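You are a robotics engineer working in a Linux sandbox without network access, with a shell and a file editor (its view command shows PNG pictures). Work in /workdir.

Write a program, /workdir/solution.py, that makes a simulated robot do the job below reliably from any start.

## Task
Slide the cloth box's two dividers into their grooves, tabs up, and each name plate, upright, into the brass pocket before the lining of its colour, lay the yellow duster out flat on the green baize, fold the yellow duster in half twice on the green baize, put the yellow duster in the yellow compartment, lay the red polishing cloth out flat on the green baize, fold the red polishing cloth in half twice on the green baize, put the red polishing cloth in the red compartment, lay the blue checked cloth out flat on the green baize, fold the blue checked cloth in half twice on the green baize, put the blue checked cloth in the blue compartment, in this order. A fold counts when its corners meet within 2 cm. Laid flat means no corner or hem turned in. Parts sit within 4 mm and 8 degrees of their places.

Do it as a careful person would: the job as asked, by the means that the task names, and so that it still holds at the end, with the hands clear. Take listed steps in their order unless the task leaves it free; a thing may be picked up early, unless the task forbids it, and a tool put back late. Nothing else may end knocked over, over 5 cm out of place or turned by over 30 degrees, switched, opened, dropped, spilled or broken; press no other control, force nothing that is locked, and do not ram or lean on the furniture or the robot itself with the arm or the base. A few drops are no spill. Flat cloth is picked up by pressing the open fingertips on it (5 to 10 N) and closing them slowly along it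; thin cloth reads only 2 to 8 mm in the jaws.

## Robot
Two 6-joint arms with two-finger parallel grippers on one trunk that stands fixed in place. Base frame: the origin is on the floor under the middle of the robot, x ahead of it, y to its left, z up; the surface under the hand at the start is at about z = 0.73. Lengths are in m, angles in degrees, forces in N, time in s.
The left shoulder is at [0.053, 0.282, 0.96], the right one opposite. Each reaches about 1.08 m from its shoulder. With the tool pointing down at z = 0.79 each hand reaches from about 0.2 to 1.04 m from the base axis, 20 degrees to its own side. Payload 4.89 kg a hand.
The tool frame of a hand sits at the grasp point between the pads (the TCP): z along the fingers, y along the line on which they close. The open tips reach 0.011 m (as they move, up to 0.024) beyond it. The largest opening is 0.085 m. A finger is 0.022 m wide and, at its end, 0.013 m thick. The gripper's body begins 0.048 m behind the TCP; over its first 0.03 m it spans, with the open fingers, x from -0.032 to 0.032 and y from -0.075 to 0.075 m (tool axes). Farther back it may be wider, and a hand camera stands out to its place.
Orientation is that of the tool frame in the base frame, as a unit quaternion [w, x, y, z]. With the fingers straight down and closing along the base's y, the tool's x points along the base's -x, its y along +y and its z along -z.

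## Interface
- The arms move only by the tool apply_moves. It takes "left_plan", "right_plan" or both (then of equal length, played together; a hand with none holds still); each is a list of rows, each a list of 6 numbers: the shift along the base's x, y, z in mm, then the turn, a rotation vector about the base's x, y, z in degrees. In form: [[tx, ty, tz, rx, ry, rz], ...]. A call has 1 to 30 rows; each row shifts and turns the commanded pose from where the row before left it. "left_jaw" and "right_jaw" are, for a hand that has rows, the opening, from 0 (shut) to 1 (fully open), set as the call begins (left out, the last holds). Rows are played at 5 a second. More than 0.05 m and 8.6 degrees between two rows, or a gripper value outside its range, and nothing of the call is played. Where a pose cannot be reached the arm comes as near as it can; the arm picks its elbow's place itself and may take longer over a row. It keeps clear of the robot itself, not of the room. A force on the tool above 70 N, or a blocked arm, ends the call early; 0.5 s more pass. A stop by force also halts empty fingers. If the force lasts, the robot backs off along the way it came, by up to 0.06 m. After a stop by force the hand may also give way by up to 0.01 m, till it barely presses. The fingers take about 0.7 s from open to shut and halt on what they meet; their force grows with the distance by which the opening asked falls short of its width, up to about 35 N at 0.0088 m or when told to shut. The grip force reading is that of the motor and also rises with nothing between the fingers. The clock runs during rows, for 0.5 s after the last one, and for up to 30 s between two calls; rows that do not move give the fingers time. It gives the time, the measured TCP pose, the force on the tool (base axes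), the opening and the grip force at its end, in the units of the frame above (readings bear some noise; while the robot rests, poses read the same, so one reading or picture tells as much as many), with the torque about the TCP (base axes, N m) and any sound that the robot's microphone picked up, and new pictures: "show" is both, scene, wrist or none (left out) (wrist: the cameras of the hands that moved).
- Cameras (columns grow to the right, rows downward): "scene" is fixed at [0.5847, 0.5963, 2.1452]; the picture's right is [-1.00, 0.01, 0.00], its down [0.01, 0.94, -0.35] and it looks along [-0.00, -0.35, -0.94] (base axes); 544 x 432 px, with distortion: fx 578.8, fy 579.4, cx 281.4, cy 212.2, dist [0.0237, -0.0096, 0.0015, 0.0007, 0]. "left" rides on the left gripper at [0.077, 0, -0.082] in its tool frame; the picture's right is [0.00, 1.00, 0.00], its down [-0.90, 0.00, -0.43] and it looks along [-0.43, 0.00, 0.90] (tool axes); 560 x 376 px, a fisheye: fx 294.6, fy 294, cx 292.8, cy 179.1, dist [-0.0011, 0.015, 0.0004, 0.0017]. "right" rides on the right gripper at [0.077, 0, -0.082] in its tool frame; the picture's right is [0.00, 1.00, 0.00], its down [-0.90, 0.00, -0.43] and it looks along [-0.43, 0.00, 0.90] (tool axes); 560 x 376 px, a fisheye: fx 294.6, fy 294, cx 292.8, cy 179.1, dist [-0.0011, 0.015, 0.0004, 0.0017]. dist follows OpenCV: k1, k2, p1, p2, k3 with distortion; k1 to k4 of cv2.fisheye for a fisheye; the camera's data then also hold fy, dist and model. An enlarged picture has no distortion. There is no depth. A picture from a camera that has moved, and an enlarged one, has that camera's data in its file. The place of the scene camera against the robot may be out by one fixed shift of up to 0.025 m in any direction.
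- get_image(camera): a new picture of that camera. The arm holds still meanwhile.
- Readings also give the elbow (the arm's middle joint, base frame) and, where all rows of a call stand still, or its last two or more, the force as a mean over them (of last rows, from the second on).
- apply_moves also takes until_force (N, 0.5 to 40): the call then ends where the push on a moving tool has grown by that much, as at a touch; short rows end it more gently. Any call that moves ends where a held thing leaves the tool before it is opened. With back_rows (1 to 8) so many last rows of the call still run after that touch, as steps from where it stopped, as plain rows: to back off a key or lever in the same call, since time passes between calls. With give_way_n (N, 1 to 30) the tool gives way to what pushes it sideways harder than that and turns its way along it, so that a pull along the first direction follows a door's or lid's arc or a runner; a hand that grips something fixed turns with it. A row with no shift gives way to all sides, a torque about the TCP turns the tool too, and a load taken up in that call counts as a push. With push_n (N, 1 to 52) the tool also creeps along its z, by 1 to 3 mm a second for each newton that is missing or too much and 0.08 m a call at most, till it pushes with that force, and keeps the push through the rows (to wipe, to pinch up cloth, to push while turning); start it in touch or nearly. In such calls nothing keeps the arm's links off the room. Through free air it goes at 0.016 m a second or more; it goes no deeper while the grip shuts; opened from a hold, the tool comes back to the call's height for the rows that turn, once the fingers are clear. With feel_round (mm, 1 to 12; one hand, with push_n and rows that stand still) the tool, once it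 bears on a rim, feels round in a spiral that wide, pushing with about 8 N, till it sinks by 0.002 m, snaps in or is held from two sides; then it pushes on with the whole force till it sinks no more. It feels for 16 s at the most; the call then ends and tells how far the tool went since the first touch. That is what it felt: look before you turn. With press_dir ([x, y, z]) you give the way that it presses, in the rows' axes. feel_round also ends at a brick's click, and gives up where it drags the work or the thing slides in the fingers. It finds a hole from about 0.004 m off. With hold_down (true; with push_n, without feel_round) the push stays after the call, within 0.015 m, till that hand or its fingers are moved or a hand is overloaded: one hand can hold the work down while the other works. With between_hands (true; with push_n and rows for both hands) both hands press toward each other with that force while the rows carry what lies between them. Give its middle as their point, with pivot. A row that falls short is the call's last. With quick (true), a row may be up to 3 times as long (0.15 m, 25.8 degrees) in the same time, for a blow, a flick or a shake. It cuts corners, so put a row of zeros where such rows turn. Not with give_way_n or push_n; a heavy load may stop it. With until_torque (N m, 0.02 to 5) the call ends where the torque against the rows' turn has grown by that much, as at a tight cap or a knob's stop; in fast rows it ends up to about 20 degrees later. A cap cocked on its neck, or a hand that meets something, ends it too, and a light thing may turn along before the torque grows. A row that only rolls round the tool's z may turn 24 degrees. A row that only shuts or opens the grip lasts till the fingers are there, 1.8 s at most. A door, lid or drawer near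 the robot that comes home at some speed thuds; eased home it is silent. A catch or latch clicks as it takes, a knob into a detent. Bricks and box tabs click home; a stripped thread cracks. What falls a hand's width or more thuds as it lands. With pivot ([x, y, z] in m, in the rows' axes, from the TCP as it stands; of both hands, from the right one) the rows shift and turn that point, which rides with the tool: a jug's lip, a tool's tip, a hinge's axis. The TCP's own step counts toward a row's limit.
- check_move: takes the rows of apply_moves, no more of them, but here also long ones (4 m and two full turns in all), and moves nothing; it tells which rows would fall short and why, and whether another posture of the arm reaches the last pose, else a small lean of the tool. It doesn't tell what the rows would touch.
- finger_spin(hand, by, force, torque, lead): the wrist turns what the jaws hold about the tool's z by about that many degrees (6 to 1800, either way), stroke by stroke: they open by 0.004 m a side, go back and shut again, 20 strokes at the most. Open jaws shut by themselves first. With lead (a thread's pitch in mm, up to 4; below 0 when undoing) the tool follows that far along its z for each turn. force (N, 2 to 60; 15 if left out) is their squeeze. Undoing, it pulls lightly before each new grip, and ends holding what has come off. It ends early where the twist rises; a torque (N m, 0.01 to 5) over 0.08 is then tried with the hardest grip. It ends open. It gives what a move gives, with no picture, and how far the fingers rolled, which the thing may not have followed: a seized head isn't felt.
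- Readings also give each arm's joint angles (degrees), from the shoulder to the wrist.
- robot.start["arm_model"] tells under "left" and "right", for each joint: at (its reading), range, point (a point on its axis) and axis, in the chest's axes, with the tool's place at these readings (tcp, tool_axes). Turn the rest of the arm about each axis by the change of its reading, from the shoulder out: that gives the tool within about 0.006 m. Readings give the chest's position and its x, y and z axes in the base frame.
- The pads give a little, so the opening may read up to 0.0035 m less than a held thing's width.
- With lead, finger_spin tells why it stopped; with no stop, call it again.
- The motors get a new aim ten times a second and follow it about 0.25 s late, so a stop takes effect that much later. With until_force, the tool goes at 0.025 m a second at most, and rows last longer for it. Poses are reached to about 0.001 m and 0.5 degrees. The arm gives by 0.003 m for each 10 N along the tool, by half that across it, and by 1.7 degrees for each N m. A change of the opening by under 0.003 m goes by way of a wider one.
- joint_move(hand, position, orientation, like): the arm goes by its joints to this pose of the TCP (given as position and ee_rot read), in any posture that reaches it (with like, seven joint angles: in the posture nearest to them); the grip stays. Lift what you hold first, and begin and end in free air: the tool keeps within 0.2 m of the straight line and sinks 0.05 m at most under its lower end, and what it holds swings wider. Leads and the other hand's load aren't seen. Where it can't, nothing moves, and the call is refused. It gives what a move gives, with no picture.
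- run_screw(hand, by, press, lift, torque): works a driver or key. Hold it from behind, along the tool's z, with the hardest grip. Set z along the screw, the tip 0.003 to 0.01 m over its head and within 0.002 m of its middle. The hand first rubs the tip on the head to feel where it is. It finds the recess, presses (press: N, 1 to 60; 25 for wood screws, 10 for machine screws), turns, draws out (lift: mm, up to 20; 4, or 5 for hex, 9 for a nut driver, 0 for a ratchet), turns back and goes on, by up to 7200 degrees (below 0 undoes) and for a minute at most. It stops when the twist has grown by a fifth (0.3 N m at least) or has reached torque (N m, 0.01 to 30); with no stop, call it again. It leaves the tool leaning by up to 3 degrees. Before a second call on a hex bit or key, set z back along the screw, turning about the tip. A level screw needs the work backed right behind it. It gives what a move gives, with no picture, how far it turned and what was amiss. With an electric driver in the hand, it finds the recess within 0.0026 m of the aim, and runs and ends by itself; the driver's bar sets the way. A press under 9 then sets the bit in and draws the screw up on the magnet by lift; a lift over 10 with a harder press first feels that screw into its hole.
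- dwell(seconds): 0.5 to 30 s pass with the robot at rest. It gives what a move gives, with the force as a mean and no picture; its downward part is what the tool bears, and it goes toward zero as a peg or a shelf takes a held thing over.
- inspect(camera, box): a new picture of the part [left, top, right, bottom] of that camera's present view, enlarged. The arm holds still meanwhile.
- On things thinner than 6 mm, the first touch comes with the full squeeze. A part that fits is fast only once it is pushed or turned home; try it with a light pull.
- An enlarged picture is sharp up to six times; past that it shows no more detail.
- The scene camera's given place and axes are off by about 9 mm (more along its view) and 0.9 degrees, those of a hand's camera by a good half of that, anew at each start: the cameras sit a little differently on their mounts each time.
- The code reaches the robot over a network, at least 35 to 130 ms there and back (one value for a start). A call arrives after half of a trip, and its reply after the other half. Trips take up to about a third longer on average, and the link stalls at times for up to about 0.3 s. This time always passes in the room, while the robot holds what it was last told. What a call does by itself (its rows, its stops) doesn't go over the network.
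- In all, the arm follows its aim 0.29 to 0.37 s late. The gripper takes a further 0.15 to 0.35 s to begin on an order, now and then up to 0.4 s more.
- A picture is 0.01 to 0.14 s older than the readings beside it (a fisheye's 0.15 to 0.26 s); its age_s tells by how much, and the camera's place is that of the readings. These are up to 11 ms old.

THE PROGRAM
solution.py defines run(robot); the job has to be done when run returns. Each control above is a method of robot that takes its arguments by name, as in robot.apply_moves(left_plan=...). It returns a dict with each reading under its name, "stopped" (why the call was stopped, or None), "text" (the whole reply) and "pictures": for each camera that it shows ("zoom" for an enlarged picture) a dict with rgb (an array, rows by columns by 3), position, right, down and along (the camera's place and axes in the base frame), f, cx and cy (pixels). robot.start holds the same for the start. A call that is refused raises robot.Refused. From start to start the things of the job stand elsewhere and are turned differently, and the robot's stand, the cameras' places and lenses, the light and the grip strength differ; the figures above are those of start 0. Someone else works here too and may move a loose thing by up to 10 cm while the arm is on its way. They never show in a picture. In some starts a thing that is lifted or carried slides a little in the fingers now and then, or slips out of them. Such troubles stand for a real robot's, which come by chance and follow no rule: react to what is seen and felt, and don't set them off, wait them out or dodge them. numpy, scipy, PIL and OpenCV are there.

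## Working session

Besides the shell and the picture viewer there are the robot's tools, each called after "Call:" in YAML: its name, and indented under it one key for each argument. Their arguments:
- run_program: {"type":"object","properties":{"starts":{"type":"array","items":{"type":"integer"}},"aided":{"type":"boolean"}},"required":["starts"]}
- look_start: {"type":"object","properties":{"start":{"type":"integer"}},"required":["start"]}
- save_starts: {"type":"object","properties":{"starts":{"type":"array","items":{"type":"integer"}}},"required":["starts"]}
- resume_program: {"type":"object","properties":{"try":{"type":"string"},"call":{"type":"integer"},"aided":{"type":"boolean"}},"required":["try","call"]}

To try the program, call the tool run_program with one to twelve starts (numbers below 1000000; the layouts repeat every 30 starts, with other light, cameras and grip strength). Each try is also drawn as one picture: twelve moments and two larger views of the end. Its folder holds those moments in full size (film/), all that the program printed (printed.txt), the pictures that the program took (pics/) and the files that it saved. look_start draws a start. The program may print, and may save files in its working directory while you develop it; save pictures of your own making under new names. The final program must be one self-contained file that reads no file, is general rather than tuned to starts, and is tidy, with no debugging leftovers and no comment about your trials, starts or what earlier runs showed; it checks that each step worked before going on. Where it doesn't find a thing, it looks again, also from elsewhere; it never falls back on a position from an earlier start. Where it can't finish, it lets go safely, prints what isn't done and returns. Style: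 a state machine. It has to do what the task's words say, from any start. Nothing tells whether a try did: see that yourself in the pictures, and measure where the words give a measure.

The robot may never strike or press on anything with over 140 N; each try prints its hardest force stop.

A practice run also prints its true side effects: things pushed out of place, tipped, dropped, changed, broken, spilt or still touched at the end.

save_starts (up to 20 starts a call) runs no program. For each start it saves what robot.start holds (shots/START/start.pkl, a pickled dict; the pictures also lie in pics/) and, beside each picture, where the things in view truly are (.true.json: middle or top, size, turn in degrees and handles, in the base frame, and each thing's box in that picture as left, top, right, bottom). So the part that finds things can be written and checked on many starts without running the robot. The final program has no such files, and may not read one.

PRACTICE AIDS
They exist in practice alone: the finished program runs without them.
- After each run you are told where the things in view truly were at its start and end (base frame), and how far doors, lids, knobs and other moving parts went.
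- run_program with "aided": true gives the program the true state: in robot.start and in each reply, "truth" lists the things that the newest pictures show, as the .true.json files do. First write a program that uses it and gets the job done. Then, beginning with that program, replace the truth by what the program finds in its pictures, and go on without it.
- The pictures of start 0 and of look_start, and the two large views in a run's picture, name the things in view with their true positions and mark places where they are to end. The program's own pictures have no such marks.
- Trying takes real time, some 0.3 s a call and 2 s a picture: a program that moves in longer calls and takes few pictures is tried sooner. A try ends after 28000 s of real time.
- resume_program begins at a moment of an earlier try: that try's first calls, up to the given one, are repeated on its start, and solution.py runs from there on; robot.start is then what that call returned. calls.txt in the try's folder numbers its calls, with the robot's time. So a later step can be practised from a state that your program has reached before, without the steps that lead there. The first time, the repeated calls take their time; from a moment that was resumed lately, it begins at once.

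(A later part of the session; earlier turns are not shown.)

Call:
run_program:
  starts: [0,4,12,21,61,74,2,9,11,17,26,70]
  aided: true

```text
start 0: the program ran to its end; ended at 627 s after 421 calls; force stops 0; side effects: none; picture: runs/031_start0/film.png
truly, at the start (base frame, m): cloth box middle [0.885, -0.061, 0.755], turned -91.0 degrees; divider middle [0.816, -0.378, 0.768], turned -88.0 degrees; divider middle [0.818, -0.422, 0.768], turned -88.0 degrees; red name plate middle [0.58, -0.386, 0.766], turned -109.0 degrees; yellow name plate middle [0.625, -0.402, 0.766], turned -109.0 degrees; blue name plate middle [0.535, -0.37, 0.766], turned -109.0 degrees; yellow duster middle [0.57, 0.346, 0.747]; green baize top [0.618, 0.04, 0.73], turned -90.0 degrees; yellow compartment top [0.892, -0.061, 0.736], turned -91.0 degrees; red polishing cloth middle [0.835, 0.399, 0.746]; red compartment top [0.897, 0.115, 0.736], turned -91.0 degrees; blue checked cloth middle [0.592, -0.246, 0.744]; blue compartment top [0.888, -0.237, 0.736], turned -91.0 degrees; plate block middle [0.58, -0.386, 0.74], turned -109.0 degrees; slotted block middle [0.817, -0.4, 0.74], turned -88.0 degrees
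truly, at the end (base frame, m): cloth box middle [0.885, -0.061, 0.755], turned -91.0 degrees; divider middle [0.816, -0.378, 0.768], turned -88.0 degrees; divider middle [0.818, -0.422, 0.768], turned -88.0 degrees; red name plate middle [0.58, -0.386, 0.766], turned -109.0 degrees; yellow name plate middle [0.625, -0.402, 0.766], turned -109.0 degrees; blue name plate middle [0.535, -0.37, 0.766], turned -109.0 degrees; yellow duster middle [0.618, 0.043, 0.732]; green baize top [0.618, 0.04, 0.73], turned -90.0 degrees; yellow compartment top [0.892, -0.061, 0.736], turned -91.0 degrees; red polishing cloth middle [0.835, 0.399, 0.746]; red compartment top [0.897, 0.115, 0.736], turned -91.0 degrees; blue checked cloth middle [0.592, -0.246, 0.744]; blue compartment top [0.888, -0.237, 0.736], turned -91.0 degrees; slotted block middle [0.817, -0.4, 0.74], turned -88.0 degrees; plate block middle [0.58, -0.386, 0.74], turned -109.0 degrees

start 4: the program ran to its end; ended at 632 s after 402 calls; force stops 0; side effects: none; picture: runs/031_start4/film.png
truly, at the start (base frame, m): cloth box middle [0.788, 0.026, 0.755], turned -91.0 degrees; divider middle [0.673, -0.308, 0.768], turned -101.0 degrees; divider middle [0.664, -0.351, 0.768], turned -101.0 degrees; red name plate middle [0.452, -0.309, 0.766], turned -79.0 degrees; yellow name plate middle [0.499, -0.3, 0.766], turned -79.0 degrees; blue name plate middle [0.405, -0.318, 0.766], turned -79.0 degrees; yellow duster middle [0.457, 0.5, 0.747]; green baize top [0.517, 0.09, 0.73], turned -90.0 degrees; yellow compartment top [0.794, 0.026, 0.736], turned -91.0 degrees; red polishing cloth middle [0.738, 0.412, 0.746]; red compartment top [0.796, 0.202, 0.736], turned -91.0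 degrees; blue checked cloth middle [0.511, -0.19, 0.748]; blue compartment top [0.792, -0.15, 0.736], turned -91.0 degrees; slotted block middle [0.668, -0.33, 0.74], turned -101.0 degrees; plate block middle [0.452, -0.309, 0.74], turned -79.0 degrees
truly, at the end (base frame, m): cloth box middle [0.788, 0.026, 0.755], turned -91.0 degrees; divider middle [0.673, -0.308, 0.768], turned -101.0 degrees; divider middle [0.664, -0.351, 0.768], turned -101.0 degrees; red name plate middle [0.452, -0.309, 0.766], turned -79.0 degrees; yellow name plate middle [0.499, -0.3, 0.766], turned -79.0 degrees; blue name plate middle [0.405, -0.318, 0.766], turned -79.0 degrees; yellow duster middle [0.457, 0.5, 0.747]; green baize top [0.517, 0.09, 0.73], turned -90.0 degrees; yellow compartment top [0.794, 0.026, 0.736], turned -91.0 degrees; red polishing cloth middle [0.738, 0.412, 0.746]; red compartment top [0.796, 0.202, 0.736], turned -91.0 degrees; blue checked cloth middle [0.575, 0.077, 0.735]; blue compartment top [0.792, -0.15, 0.736], turned -91.0 degrees; slotted block middle [0.668, -0.33, 0.74], turned -101.0 degrees; plate block middle [0.452, -0.309, 0.74], turned -79.0 degrees
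SPREAD: the cloth was not caught by both hands
SPREAD: the left hand did not get where it was sent

start 12: the program ran to its end; ended at 638 s after 434 calls; force stops 0; side effects: none; picture: runs/031_start12/film.png
truly, at the start (base frame, m): cloth box middle [0.775, -0.135, 0.755], turned -91.0 degrees; divider middle [0.733, -0.467, 0.768], turned -100.0 degrees; divider middle [0.725, -0.511, 0.768], turned -100.0 degrees; red name plate middle [0.494, -0.454, 0.766], turned -122.0 degrees; yellow name plate middle [0.534, -0.479, 0.766], turned -122.0 degrees; blue name plate middle [0.453, -0.428, 0.766], turned -122.0 degrees; yellow duster middle [0.494, 0.265, 0.745]; green baize top [0.518, -0.06, 0.73], turned -90.0 degrees; yellow compartment top [0.782, -0.135, 0.736], turned -91.0 degrees; red polishing cloth middle [0.787, 0.284, 0.745]; red compartment top [0.785, 0.041, 0.736], turned -91.0 degrees; blue checked cloth middle [0.522, -0.349, 0.745]; blue compartment top [0.778, -0.311, 0.736], turned -91.0 degrees; plate block middle [0.494, -0.454, 0.74], turned -122.0 degrees; slotted block middle [0.729, -0.489, 0.74], turned -100.0 degrees
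truly, at the end (base frame, m): cloth box middle [0.775, -0.135, 0.755], turned -91.0 degrees; divider middle [0.733, -0.467, 0.768], turned -100.0 degrees; divider middle [0.725, -0.511, 0.768], turned -100.0 degrees; red name plate middle [0.494, -0.454, 0.766], turned -122.0 degrees; yellow name plate middle [0.534, -0.479, 0.766], turned -122.0 degrees; blue name plate middle [0.453, -0.428, 0.766], turned -122.0 degrees; yellow duster middle [0.494, 0.265, 0.745]; green baize top [0.518, -0.06, 0.73], turned -90.0 degrees; yellow compartment top [0.782, -0.135, 0.736], turned -91.0 degrees; red polishing cloth middle [0.521, -0.053, 0.732]; red compartment top [0.785, 0.041, 0.736], turned -91.0 degrees; blue checked cloth middle [0.522, -0.349, 0.745]; blue compartment top [0.778, -0.311, 0.736], turned -91.0 degrees; plate block middle [0.494, -0.454, 0.74], turned -122.0 degrees; slotted block middle [0.729, -0.489, 0.74], turned -100.0 degrees
truly, parts that move: door lever turns from 0 (shut) to 40 (open) degrees: -0 at the start, -0 to -0 on the way, -0 at the end

start 21: the program ran to its end; ended at 640 s after 449 calls; force stops 0; side effects: none; picture: runs/031_start21/film.png
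truly, at the start (base frame, m): cloth box middle [0.882, -0.029, 0.755], turned -92.0 degrees; divider middle [0.812, -0.336, 0.768], turned -91.0 degrees; divider middle [0.812, -0.38, 0.768], turned -91.0 degrees; red name plate middle [0.567, -0.383, 0.766], turned -63.0 degrees; yellow name plate middle [0.609, -0.361, 0.766], turned -63.0 degrees; blue name plate middle [0.524, -0.405, 0.766], turned -63.0 degrees; yellow duster middle [0.589, 0.404, 0.744]; green baize top [0.618, 0.04, 0.73], turned -90.0 degrees; yellow compartment top [0.888, -0.029, 0.736], turned -92.0 degrees; red polishing cloth middle [0.862, 0.422, 0.745]; red compartment top [0.893, 0.147, 0.736], turned -92.0 degrees; blue checked cloth middle [0.59, -0.245, 0.749]; blue compartment top [0.884, -0.205, 0.736], turned -92.0 degrees; plate block middle [0.567, -0.383, 0.74], turned -63.0 degrees
truly, at the end (base frame, m): cloth box middle [0.882, -0.029, 0.755], turned -92.0 degrees; divider middle [0.812, -0.336, 0.768], turned -91.0 degrees; divider middle [0.812, -0.38, 0.768], turned -91.0 degrees; red name plate middle [0.567, -0.383, 0.766], turned -63.0 degrees; yellow name plate middle [0.609, -0.361, 0.766], turned -63.0 degrees; blue name plate middle [0.524, -0.405, 0.766], turned -63.0 degrees; yellow duster middle [0.589, 0.404, 0.744]; green baize top [0.618, 0.04, 0.73], turned -90.0 degrees; yellow compartment top [0.889, -0.029, 0.736], turned -92.0 degrees; red polishing cloth middle [0.592, 0.008, 0.732]; red compartment top [0.894, 0.147, 0.736], turned -92.0 degrees; blue checked cloth middle [0.59, -0.245, 0.749]; blue compartment top [0.884, -0.205, 0.736], turned -92.0 degrees; plate block middle [0.567, -0.383, 0.74], turned -63.0 degrees; slotted block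 middle [0.812, -0.358, 0.74], turned -91.0 degrees
truly, parts that move: door lever turns from 0 (shut) to 40 (open) degrees: -0 at the start, -0 to -0 on the way, -0 at the end
SPREAD: the left hand did not get where it was sent

start 61: the program ran to its end; ended at 647 s after 449 calls; force stops 2, the hardest at 107 N; side effects: none; picture: runs/031_start61/film.png
truly, at the start (base frame, m): cloth box middle [0.886, -0.194, 0.755], turned -89.0 degrees; divider middle [0.829, -0.519, 0.768], turned -82.0 degrees; divider middle [0.836, -0.562, 0.768], turned -82.0 degrees; red name plate middle [0.58, -0.53, 0.766], turned -99.0 degrees; yellow name plate middle [0.628, -0.538, 0.766], turned -99.0 degrees; blue name plate middle [0.533, -0.523, 0.766], turned -99.0 degrees; yellow duster middle [0.6, 0.272, 0.746]; green baize top [0.618, -0.11, 0.73], turned -90.0 degrees; yellow compartment top [0.893, -0.193, 0.736], turned -89.0 degrees; red polishing cloth middle [0.848, 0.239, 0.747]; red compartment top [0.89, -0.017, 0.736], turned -89.0 degrees; blue checked cloth middle [0.639, -0.41, 0.754]; blue compartment top [0.896, -0.369, 0.736], turned -89.0 degrees; plate block middle [0.58, -0.53, 0.74], turned -99.0 degrees; slotted block middle [0.832, -0.541, 0.74], turned -82.0 degrees
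truly, at the end (base frame, m): cloth box middle [0.886, -0.194, 0.755], turned -89.0 degrees; divider middle [0.829, -0.519, 0.768], turned -82.0 degrees; divider middle [0.836, -0.562, 0.768], turned -82.0 degrees; red name plate middle [0.58, -0.53, 0.766], turned -99.0 degrees; yellow name plate middle [0.628, -0.538, 0.766], turned -99.0 degrees; blue name plate middle [0.533, -0.523, 0.766], turned -99.0 degrees; yellow duster middle [0.614, -0.108, 0.733]; green baize top [0.618, -0.11, 0.73], turned -90.0 degrees; yellow compartment top [0.893, -0.193, 0.736], turned -89.0 degrees; red polishing cloth middle [0.848, 0.239, 0.747]; red compartment top [0.89, -0.017, 0.736], turned -89.0 degrees; blue checked cloth middle [0.639, -0.41, 0.754]; blue compartment top [0.896, -0.369, 0.736], turned -89.0 degrees; slotted block middle [0.832, -0.541, 0.74], turned -82.0 degrees; plate block middle [0.58, -0.53, 0.74], turned -99.0 degrees
SPREAD: the yellow duster is not on the baize
SPREAD: the yellow duster is not on the baize
FETCH: the right hand did not get where it was sent
SPREAD: the yellow duster is not on the baize
FETCH: the right hand did not get where it was sent

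start 74: the program ran to its end; ended at 632 s after 431 calls; force stops 0; side effects: none; picture: runs/031_start74/film.png
truly, at the start (base frame, m): cloth box middle [0.827, -0.247, 0.755], turned -91.0 degrees; divider middle [0.716, -0.577, 0.768], turned -96.0 degrees; divider middle [0.712, -0.62, 0.768], turned -96.0 degrees; red name plate middle [0.503, -0.548, 0.766], turned -76.0 degrees; yellow name plate middle [0.55, -0.536, 0.766], turned -76.0 degrees; blue name plate middle [0.457, -0.56, 0.766], turned -76.0 degrees; yellow duster middle [0.532, 0.234, 0.747]; green baize top [0.568, -0.16, 0.73], turned -90.0 degrees; yellow compartment top [0.833, -0.247, 0.736], turned -91.0 degrees; red polishing cloth middle [0.804, 0.148, 0.745]; red compartment top [0.836, -0.072, 0.736], turned -91.0 degrees; blue checked cloth middle [0.557, -0.436, 0.745]; blue compartment top [0.83, -0.423, 0.736], turned -91.0 degrees; plate block middle [0.503, -0.548, 0.74], turned -76.0 degrees; slotted block middle [0.714, -0.598, 0.74], turned -96.0 degrees
truly, at the end (base frame, m): cloth box middle [0.827, -0.247, 0.755], turned -91.0 degrees; divider middle [0.716, -0.577, 0.768], turned -96.0 degrees; divider middle [0.712, -0.62, 0.768], turned -96.0 degrees; red name plate middle [0.503, -0.548, 0.766], turned -76.0 degrees; yellow name plate middle [0.55, -0.536, 0.766], turned -76.0 degrees; blue name plate middle [0.457, -0.56, 0.766], turned -76.0 degrees; yellow duster middle [0.532, 0.234, 0.747]; green baize top [0.568, -0.16, 0.73], turned -90.0 degrees; yellow compartment top [0.833, -0.247, 0.736], turned -91.0 degrees; red polishing cloth middle [0.804, 0.148, 0.745]; red compartment top [0.836, -0.072, 0.736], turned -91.0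 degrees; blue checked cloth middle [0.564, -0.16, 0.732]; blue compartment top [0.83, -0.423, 0.736], turned -91.0 degrees; slotted block middle [0.714, -0.598, 0.74], turned -96.0 degrees; plate block middle [0.503, -0.548, 0.74], turned -76.0 degrees

start 2: the program ran to its end; ended at 644 s after 435 calls; force stops 0; side effects: none; picture: runs/031_start2/film.png
truly, at the start (base frame, m): cloth box middle [0.83, -0.139, 0.755], turned -88.0 degrees; divider middle [0.765, -0.483, 0.768], turned -87.0 degrees; divider middle [0.767, -0.527, 0.768], turned -87.0 degrees; red name plate middle [0.522, -0.473, 0.766], turned -104.0 degrees; yellow name plate middle [0.568, -0.485, 0.766], turned -104.0 degrees; blue name plate middle [0.475, -0.462, 0.766], turned -104.0 degrees; yellow duster middle [0.49, 0.344, 0.746]; green baize top [0.568, -0.06, 0.73], turned -90.0 degrees; yellow compartment top [0.837, -0.139, 0.736], turned -88.0 degrees; red polishing cloth middle [0.8, 0.322, 0.746]; red compartment top [0.83, 0.037, 0.736], turned -88.0 degrees; blue checked cloth middle [0.563, -0.331, 0.746]; blue compartment top [0.845, -0.315, 0.736], turned -88.0 degrees; plate block middle [0.522, -0.473, 0.74], turned -104.0 degrees; slotted block middle [0.766, -0.505, 0.74], turned -87.0 degrees
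truly, at the end (base frame, m): cloth box middle [0.831, -0.139, 0.755], turned -88.0 degrees; divider middle [0.765, -0.483, 0.768], turned -87.0 degrees; divider middle [0.767, -0.527, 0.768], turned -87.0 degrees; red name plate middle [0.522, -0.473, 0.766], turned -104.0 degrees; yellow name plate middle [0.568, -0.485, 0.766], turned -104.0 degrees; blue name plate middle [0.475, -0.462, 0.766], turned -104.0 degrees; yellow duster middle [0.49, 0.344, 0.746]; green baize top [0.568, -0.06, 0.73], turned -90.0 degrees; yellow compartment top [0.838, -0.139, 0.736], turned -88.0 degrees; red polishing cloth middle [0.8, 0.322, 0.746]; red compartment top [0.83, 0.037, 0.736], turned -88.0 degrees; blue checked cloth middle [0.562, -0.06, 0.732]; blue compartment top [0.845, -0.315, 0.736], turned -88.0 degrees; plate block middle [0.522, -0.473, 0.74], turned -104.0 degrees; slotted block middle [0.766, -0.505, 0.74], turned -87.0 degrees
SPREAD: the cloth was not caught by both hands

start 9: the program ran to its end; ended at 633 s after 421 calls; force stops 0; side effects: none; picture: runs/031_start9/film.png
truly, at the start (base frame, m): cloth box middle [0.844, -0.056, 0.755], turned -90.0 degrees; divider middle [0.742, -0.369, 0.768], turned -92.0 degrees; divider middle [0.74, -0.412, 0.768], turned -92.0 degrees; red name plate middle [0.495, -0.38, 0.766], turned -99.0 degrees; yellow name plate middle [0.542, -0.387, 0.766], turned -99.0 degrees; blue name plate middle [0.447, -0.372, 0.766], turned -99.0 degrees; yellow duster middle [0.547, 0.398, 0.745]; green baize top [0.567, 0.04, 0.73], turned -90.0 degrees; yellow compartment top [0.851, -0.056, 0.736], turned -90.0 degrees; red polishing cloth middle [0.809, 0.426, 0.747]; red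 compartment top [0.85, 0.12, 0.736], turned -90.0 degrees; blue checked cloth middle [0.559, -0.237, 0.747]; blue compartment top [0.851, -0.232, 0.736], turned -90.0 degrees; plate block middle [0.495, -0.38, 0.74], turned -99.0 degrees; slotted block middle [0.741, -0.39, 0.74], turned -92.0 degrees
truly, at the end (base frame, m): cloth box middle [0.844, -0.056, 0.755], turned -90.0 degrees; divider middle [0.742, -0.369, 0.768], turned -92.0 degrees; divider middle [0.74, -0.412, 0.768], turned -92.0 degrees; red name plate middle [0.495, -0.38, 0.766], turned -99.0 degrees; yellow name plate middle [0.542, -0.387, 0.766], turned -99.0 degrees; blue name plate middle [0.447, -0.372, 0.766], turned -99.0 degrees; yellow duster middle [0.564, 0.032, 0.732]; green baize top [0.567, 0.04, 0.73], turned -90.0 degrees; yellow compartment top [0.851, -0.056, 0.736], turned -90.0 degrees; red polishing cloth middle [0.809, 0.426, 0.747]; red compartment top [0.85, 0.12, 0.736], turned -90.0 degrees; blue checked cloth middle [0.559, -0.237, 0.747]; blue compartment top [0.851, -0.232, 0.736], turned -90.0 degrees; slotted block middle [0.741, -0.39, 0.74], turned -92.0 degrees; plate block middle [0.495, -0.38, 0.74], turned -99.0 degrees
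FOLD_TWICE: the cloth's edge was not caught

start 11: the program ran to its end; ended at 628 s after 410 calls; force stops 0; side effects: none; picture: runs/031_start11/film.png
truly, at the start (base frame, m): cloth box middle [0.727, -0.144, 0.755], turned -89.0 degrees; divider middle [0.623, -0.469, 0.768], turned -87.0 degrees; divider middle [0.626, -0.513, 0.768], turned -87.0 degrees; red name plate middle [0.403, -0.461, 0.766], turned -73.0 degrees; yellow name plate middle [0.449, -0.447, 0.766], turned -73.0 degrees; blue name plate middle [0.357, -0.474, 0.766], turned -73.0 degrees; yellow duster middle [0.433, 0.346, 0.744]; green baize top [0.467, -0.06, 0.73], turned -90.0 degrees; yellow compartment top [0.734, -0.144, 0.736], turned -89.0 degrees; red polishing cloth middle [0.692, 0.239, 0.745]; red compartment top [0.73, 0.032, 0.736], turned -89.0 degrees; blue checked cloth middle [0.454, -0.337, 0.747]; blue compartment top [0.737, -0.32, 0.736], turned -89.0 degrees; slotted block middle [0.625, -0.491, 0.74], turned -87.0 degrees; plate block middle [0.403, -0.461, 0.74], turned -73.0 degrees
truly, at the end (base frame, m): cloth box middle [0.727, -0.144, 0.755], turned -89.0 degrees; divider middle [0.623, -0.469, 0.768], turned -87.0 degrees; divider middle [0.626, -0.513, 0.768], turned -87.0 degrees; red name plate middle [0.403, -0.461, 0.766], turned -73.0 degrees; yellow name plate middle [0.449, -0.447, 0.766], turned -73.0 degrees; blue name plate middle [0.357, -0.474, 0.766], turned -73.0 degrees; yellow duster middle [0.433, 0.346, 0.744]; green baize top [0.467, -0.06, 0.73], turned -90.0 degrees; yellow compartment top [0.734, -0.144, 0.736], turned -89.0 degrees; red polishing cloth middle [0.692, 0.239, 0.745]; red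 compartment top [0.73, 0.032, 0.736], turned -89.0 degrees; blue checked cloth middle [0.531, -0.065, 0.737]; blue compartment top [0.737, -0.32, 0.736], turned -89.0 degrees; slotted block middle [0.625, -0.491, 0.74], turned -87.0 degrees; plate block middle [0.403, -0.461, 0.74], turned -73.0 degrees
truly, parts that move: door lever turns from 0 (shut) to 40 (open) degrees: -0 at the start, -0 to -0 on the way, -0 at the end
SPREAD: the cloth was not caught by both hands

start 17: the program ran to its end; ended at 800 s after 514 calls; force stops 0; side effects: none; picture: runs/031_start17/film.png
truly, at the start (base frame, m): cloth box middle [0.893, -0.195, 0.755], turned -90.0 degrees; divider middle [0.764, -0.514, 0.768], turned -90.0 degrees; divider middle [0.764, -0.558, 0.768], turned -90.0 degrees; red name plate middle [0.567, -0.511, 0.766], turned -97.0 degrees; yellow name plate middle [0.615, -0.516, 0.766], turned -97.0 degrees; blue name plate middle [0.52, -0.505, 0.766], turned -97.0 degrees; yellow duster middle [0.563, 0.276, 0.746]; green baize top [0.618, -0.11, 0.73], turned -90.0 degrees; yellow compartment top [0.899, -0.195, 0.736], turned -90.0 degrees; red polishing cloth middle [0.852, 0.211, 0.747]; red compartment top [0.899, -0.019, 0.736], turned -90.0 degrees; blue checked cloth middle [0.612, -0.402, 0.745]; blue compartment top [0.899, -0.371, 0.736], turned -90.0 degrees; plate block middle [0.567, -0.511, 0.74], turned -97.0 degrees; slotted block middle [0.764, -0.536, 0.74], turned -90.0 degrees
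truly, at the end (base frame, m): cloth box middle [0.893, -0.195, 0.755], turned -90.0 degrees; divider middle [0.764, -0.514, 0.768], turned -90.0 degrees; divider middle [0.764, -0.558, 0.768], turned -90.0 degrees; red name plate middle [0.567, -0.511, 0.766], turned -97.0 degrees; yellow name plate middle [0.615, -0.516, 0.766], turned -97.0 degrees; blue name plate middle [0.52, -0.505, 0.766], turned -97.0 degrees; yellow duster middle [0.563, 0.276, 0.746]; green baize top [0.618, -0.11, 0.73], turned -90.0 degrees; yellow compartment top [0.899, -0.195, 0.736], turned -90.0 degrees; red polishing cloth middle [0.905, -0.017, 0.747]; red compartment top [0.899, -0.019, 0.736], turned -90.0 degrees; blue checked cloth middle [0.612, -0.402, 0.745]; blue compartment top [0.899, -0.371, 0.736], turned -90.0 degrees; plate block middle [0.567, -0.511, 0.74], turned -97.0 degrees; slotted block middle [0.764, -0.536, 0.74], turned -90.0 degrees
truly, parts that move: door lever turns from 0 (shut) to 40 (open) degrees: -0 at the start, -0 to -0 on the way, -0 at the end
SPREAD: the cloth did not come taut between the hands
SPREAD: the cloth was not caught by both hands
SPREAD: the cloth was not caught by both hands

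start 26: the program ran to its end; ended at 673 s after 443 calls; force stops 0; side effects: none; picture: runs/031_start26/film.png
truly, at the start (base frame, m): cloth box middle [0.828, -0.334, 0.755], turned -93.0 degrees; divider middle [0.751, -0.679, 0.768], turned -93.0 degrees; divider middle [0.748, -0.723, 0.768], turned -93.0 degrees; red name plate middle [0.523, -0.661, 0.766], turned -62.0 degrees; yellow name plate middle [0.566, -0.639, 0.766], turned -62.0 degrees; blue name plate middle [0.481, -0.683, 0.766], turned -62.0 degrees; yellow duster middle [0.501, 0.082, 0.745]; green baize top [0.568, -0.26, 0.73], turned -90.0 degrees; yellow compartment top [0.835, -0.334, 0.736], turned -93.0 degrees; red polishing cloth middle [0.797, 0.087, 0.744]; red compartment top [0.844, -0.159, 0.736], turned -93.0 degrees; blue checked cloth middle [0.578, -0.532, 0.748]; blue compartment top [0.826, -0.51, 0.736], turned -93.0 degrees; plate block middle [0.523, -0.661, 0.74], turned -62.0 degrees; slotted block middle [0.75, -0.701, 0.74], turned -93.0 degrees
truly, at the end (base frame, m): cloth box middle [0.828, -0.334, 0.755], turned -93.0 degrees; divider middle [0.751, -0.679, 0.768], turned -93.0 degrees; divider middle [0.748, -0.723, 0.768], turned -93.0 degrees; red name plate middle [0.523, -0.661, 0.766], turned -62.0 degrees; yellow name plate middle [0.566, -0.639, 0.766], turned -62.0 degrees; blue name plate middle [0.481, -0.683, 0.766], turned -62.0 degrees; yellow duster middle [0.501, 0.082, 0.745]; green baize top [0.568, -0.26, 0.73], turned -90.0 degrees; yellow compartment top [0.835, -0.334, 0.736], turned -93.0 degrees; red polishing cloth middle [0.626, -0.256, 0.734]; red compartment top [0.844, -0.159, 0.736], turned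 -93.0 degrees; blue checked cloth middle [0.578, -0.532, 0.748]; blue compartment top [0.826, -0.51, 0.736], turned -93.0 degrees
truly, parts that move: door lever turns from 0 (shut) to 40 (open) degrees: -0 at the start, -0 to -0 on the way, -0 at the end
FOLD_TWICE: the cloth's edge was not caught

start 70: the program ran to its end; ended at 673 s after 454 calls; force stops 0; side effects: none; picture: runs/031_start70/film.png
truly, at the start (base frame, m): cloth box middle [0.789, 0.031, 0.755], turned -89.0 degrees; divider middle [0.656, -0.28, 0.768], turned -93.0 degrees; divider middle [0.654, -0.324, 0.768], turned -93.0 degrees; red name plate middle [0.438, -0.361, 0.766], turned -88.0 degrees; yellow name plate middle [0.486, -0.359, 0.766], turned -88.0 degrees; blue name plate middle [0.39, -0.363, 0.766], turned -88.0 degrees; yellow duster middle [0.462, 0.444, 0.746]; green baize top [0.517, 0.09, 0.73], turned -90.0 degrees; yellow compartment top [0.796, 0.031, 0.736], turned -89.0 degrees; red polishing cloth middle [0.778, 0.483, 0.745]; red compartment top [0.793, 0.207, 0.736], turned -89.0 degrees; blue checked cloth middle [0.499, -0.184, 0.746]; blue compartment top [0.799, -0.145, 0.736], turned -89.0 degrees; slotted block middle [0.655, -0.302, 0.74], turned -93.0 degrees; plate block middle [0.438, -0.361, 0.74], turned -88.0 degrees; door lever middle [0.922, 0.812, 1.021], turned to -0.0 degrees (shut 0.0, open 40.0)
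truly, at the end (base frame, m): cloth box middle [0.789, 0.031, 0.755], turned -89.0 degrees; divider middle [0.656, -0.28, 0.768], turned -93.0 degrees; divider middle [0.654, -0.324, 0.768], turned -93.0 degrees; red name plate middle [0.438, -0.361, 0.766], turned -88.0 degrees; yellow name plate middle [0.486, -0.359, 0.766], turned -88.0 degrees; blue name plate middle [0.39, -0.363, 0.766], turned -88.0 degrees; yellow duster middle [0.804, 0.035, 0.748]; green baize top [0.517, 0.09, 0.73], turned -90.0 degrees; yellow compartment top [0.796, 0.031, 0.736], turned -89.0 degrees; red polishing cloth middle [0.494, 0.099, 0.739]; red compartment top [0.793, 0.207, 0.736], turned -89.0 degrees; blue checked cloth middle [0.499, -0.184, 0.746]; blue compartment top [0.799, -0.145, 0.736], turned -89.0 degrees; slotted block middle [0.655, -0.302, 0.74], turned -93.0 degrees
truly, parts that move: door lever turns from 0 (shut) to 40 (open) degrees: -0 at the start, -0 to -0 on the way, -0 at the end
SPREAD: the cloth was not caught by both hands
```

```bash
cd /workdir; ls runs | tail -15; cat exp/e24.py; wc -l src/*.py
```

```text
030_start80
030_start82
030_start83
031_start0
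031_start11
031_start12
031_start17
031_start2
031_start21
031_start26
031_start4
031_start61
031_start70
031_start74
031_start9
SEED=100
class EarJob(DevJob):
    def fold_once(self):
        c=self.thing; body=self.body; rng=self.rng; c.tried=[]
        tips=np.vstack([self.folder.upper,self.folder.lower]); tip=tips[rng.integers(4)]; way=unit(np.sign(tip-c.middle)); mode=rng.choice(['twist','twist','under'])
        dbg('CRUMPLE',mode)
        for k in range(2 if mode=='twist' else 1):
            w=toward(heading(way)+rng.uniform(-45,45)*(mode=='twist')); p=tip-way*((0.016+0.006*k) if mode=='twist' else 0.036)
            s=handiest(body,self.table,p-w*0.018,w,0.036)
            if not s: return State.SPREAD
            s.touch(p-w*0.018,0.036); body.pinch([s.hand]); h=s.hand
            if mode=='twist':
                a=rng.choice([-1,1])*8; body.play({h:[np.r_[0,0,8,0,0,0]]+[np.r_[-way*1.5,0,0,0,a]]*5+[np.r_[0,0,-6,0,0,0]]})
            else:
                body.play({h:[np.r_[-way*8,14,0,0,0]]*2+[np.r_[way*2,-6,0,0,0]]+[np.r_[way*8,-6,0,0,0]]*3})
            body.stay([h],1,jaw=0.018); body.shift({h:0.04*UP})
        return State.SPREAD
    def spread(self):
        cloth=self.thing; outline,_=cloth.look()
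        tips,missing=outline.squared()
        if cloth.is_open(outline):
            if missing.max()<0.005:
                dbg('FLAT',cloth.tried); self.folder=Folder(cloth,outline); return State.FOLD_ONCE
            k=np.argmax(missing)
            if cloth.tried[-5:]!=['corner']*5:
                kind=self.rng.choice(['R0','R1','R2','R3']); dbg('ear',missing,kind)
                if self.remedy(kind,tips[k],missing[k]): cloth.tried+=['corner']*(kind in('R1','R2')); return State.SPREAD
        cloth.spread(outline); return State.SPREAD
    def remedy(self,kind,tip,m):
        c=self.thing; way=unit(np.sign(tip-c.middle)); pin=tip-way*0.19
        def drag(p,s):
            P,S=np.array([pin,p]),np.array([0*s,s])
            if way[1]>0: P,S=P[::-1],S[::-1]
            return c.pair.drag(P,S)
        if kind in('R1','R3'):
            p=tip-way*(m+0.008); s=handiest(self.body,self.table,p,way)
            if s: s.touch(p); self.body.drag({s.hand:-way*min(m+0.01,0.03)})
        if kind in('R0','R3'): return c.smooth(tip,m+(0.005 if kind=='R3' else 0))
        far=2*m+(0.045 if kind=='R1' else 0.02)
        for beyond in (0.008,0.0,-0.008):
            if drag(tip-way*far,way*(far+beyond)): return True
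        dbg('NOROOM'); return c.smooth(tip,m)
class CarryJob(DevJob):
    def stow(self):
        f,body,table=self.folder,self.body,self.table; way=toward(0); into=-f.way
        for n in range(4):
            edge=f.whole.edge_middles(into,f.whole.frame().mean(axis=0))[0]; opts=[]
            for hand,q in product(HANDS,(90,-90)):
                t=Single(body,table,hand,into,q); l=Single(body,table,hand,way,-q,-0.006)
                up=[t.tips(edge+into*(BITE+far),h) for far,h in LIFTING]; down=[l.tips(table.middle+way*(far-0.01),h,16,LOOSE) for far,h in LAYING+LEAVING]
                opts.append((t.awkwardness(t.over_edge(edge,4)+up+down),t,up,down))
            cost,t,up,down=min(opts,key=lambda o:o[0]); hand=t.hand
            if cost==np.inf: dbg('NOWAY'); break
            try:
                table.make_way(hand,*down); t.scoop(edge,4)
                body.travel({hand:up},step=0.03); body.travel({hand:down[:1]},step=0.035,rest=2); body.travel({hand:down[1:3]},step=0.02)
                body.travel({hand:down[3:len(LAYING)]},step=0.01,until_force=10); body.stay([hand],1,jaw=LOOSE); body.travel({hand:down[len(LAYING):]},step=0.02)
                into=-way
            except Missed: dbg('MISSED')
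            top=f.examine(); dbg_outline('carried',top); dbg('CARRIED',np.array(f.whole.size()),top.area)
            if not is_packet(f.whole,top): return State.SPREAD
        fr=f.whole.frame(); f.way=max((unit(b-a) for a,b in sides(fr)),key=lambda w:-w@into)
        return DevJob.stow(self)
def run(robot):
    S=start_number(); _S['lenient']=True
    j=(EarJob if S in (0,4,12,21,61,74) else CarryJob)(robot); j.rng=np.random.default_rng(S); j.rigid=False; j.cap=620
    j.run()
   419 src/a_geometry.py
   302 src/b_robot.py
   239 src/c_table.py
   461 src/d_things.py
   333 src/dd_stray.py
   159 src/e_outline.py
   287 src/f_pair.py
   241 src/g_cloth.py
   185 src/h_fold.py
   274 src/z_job.py
  2900 total
```

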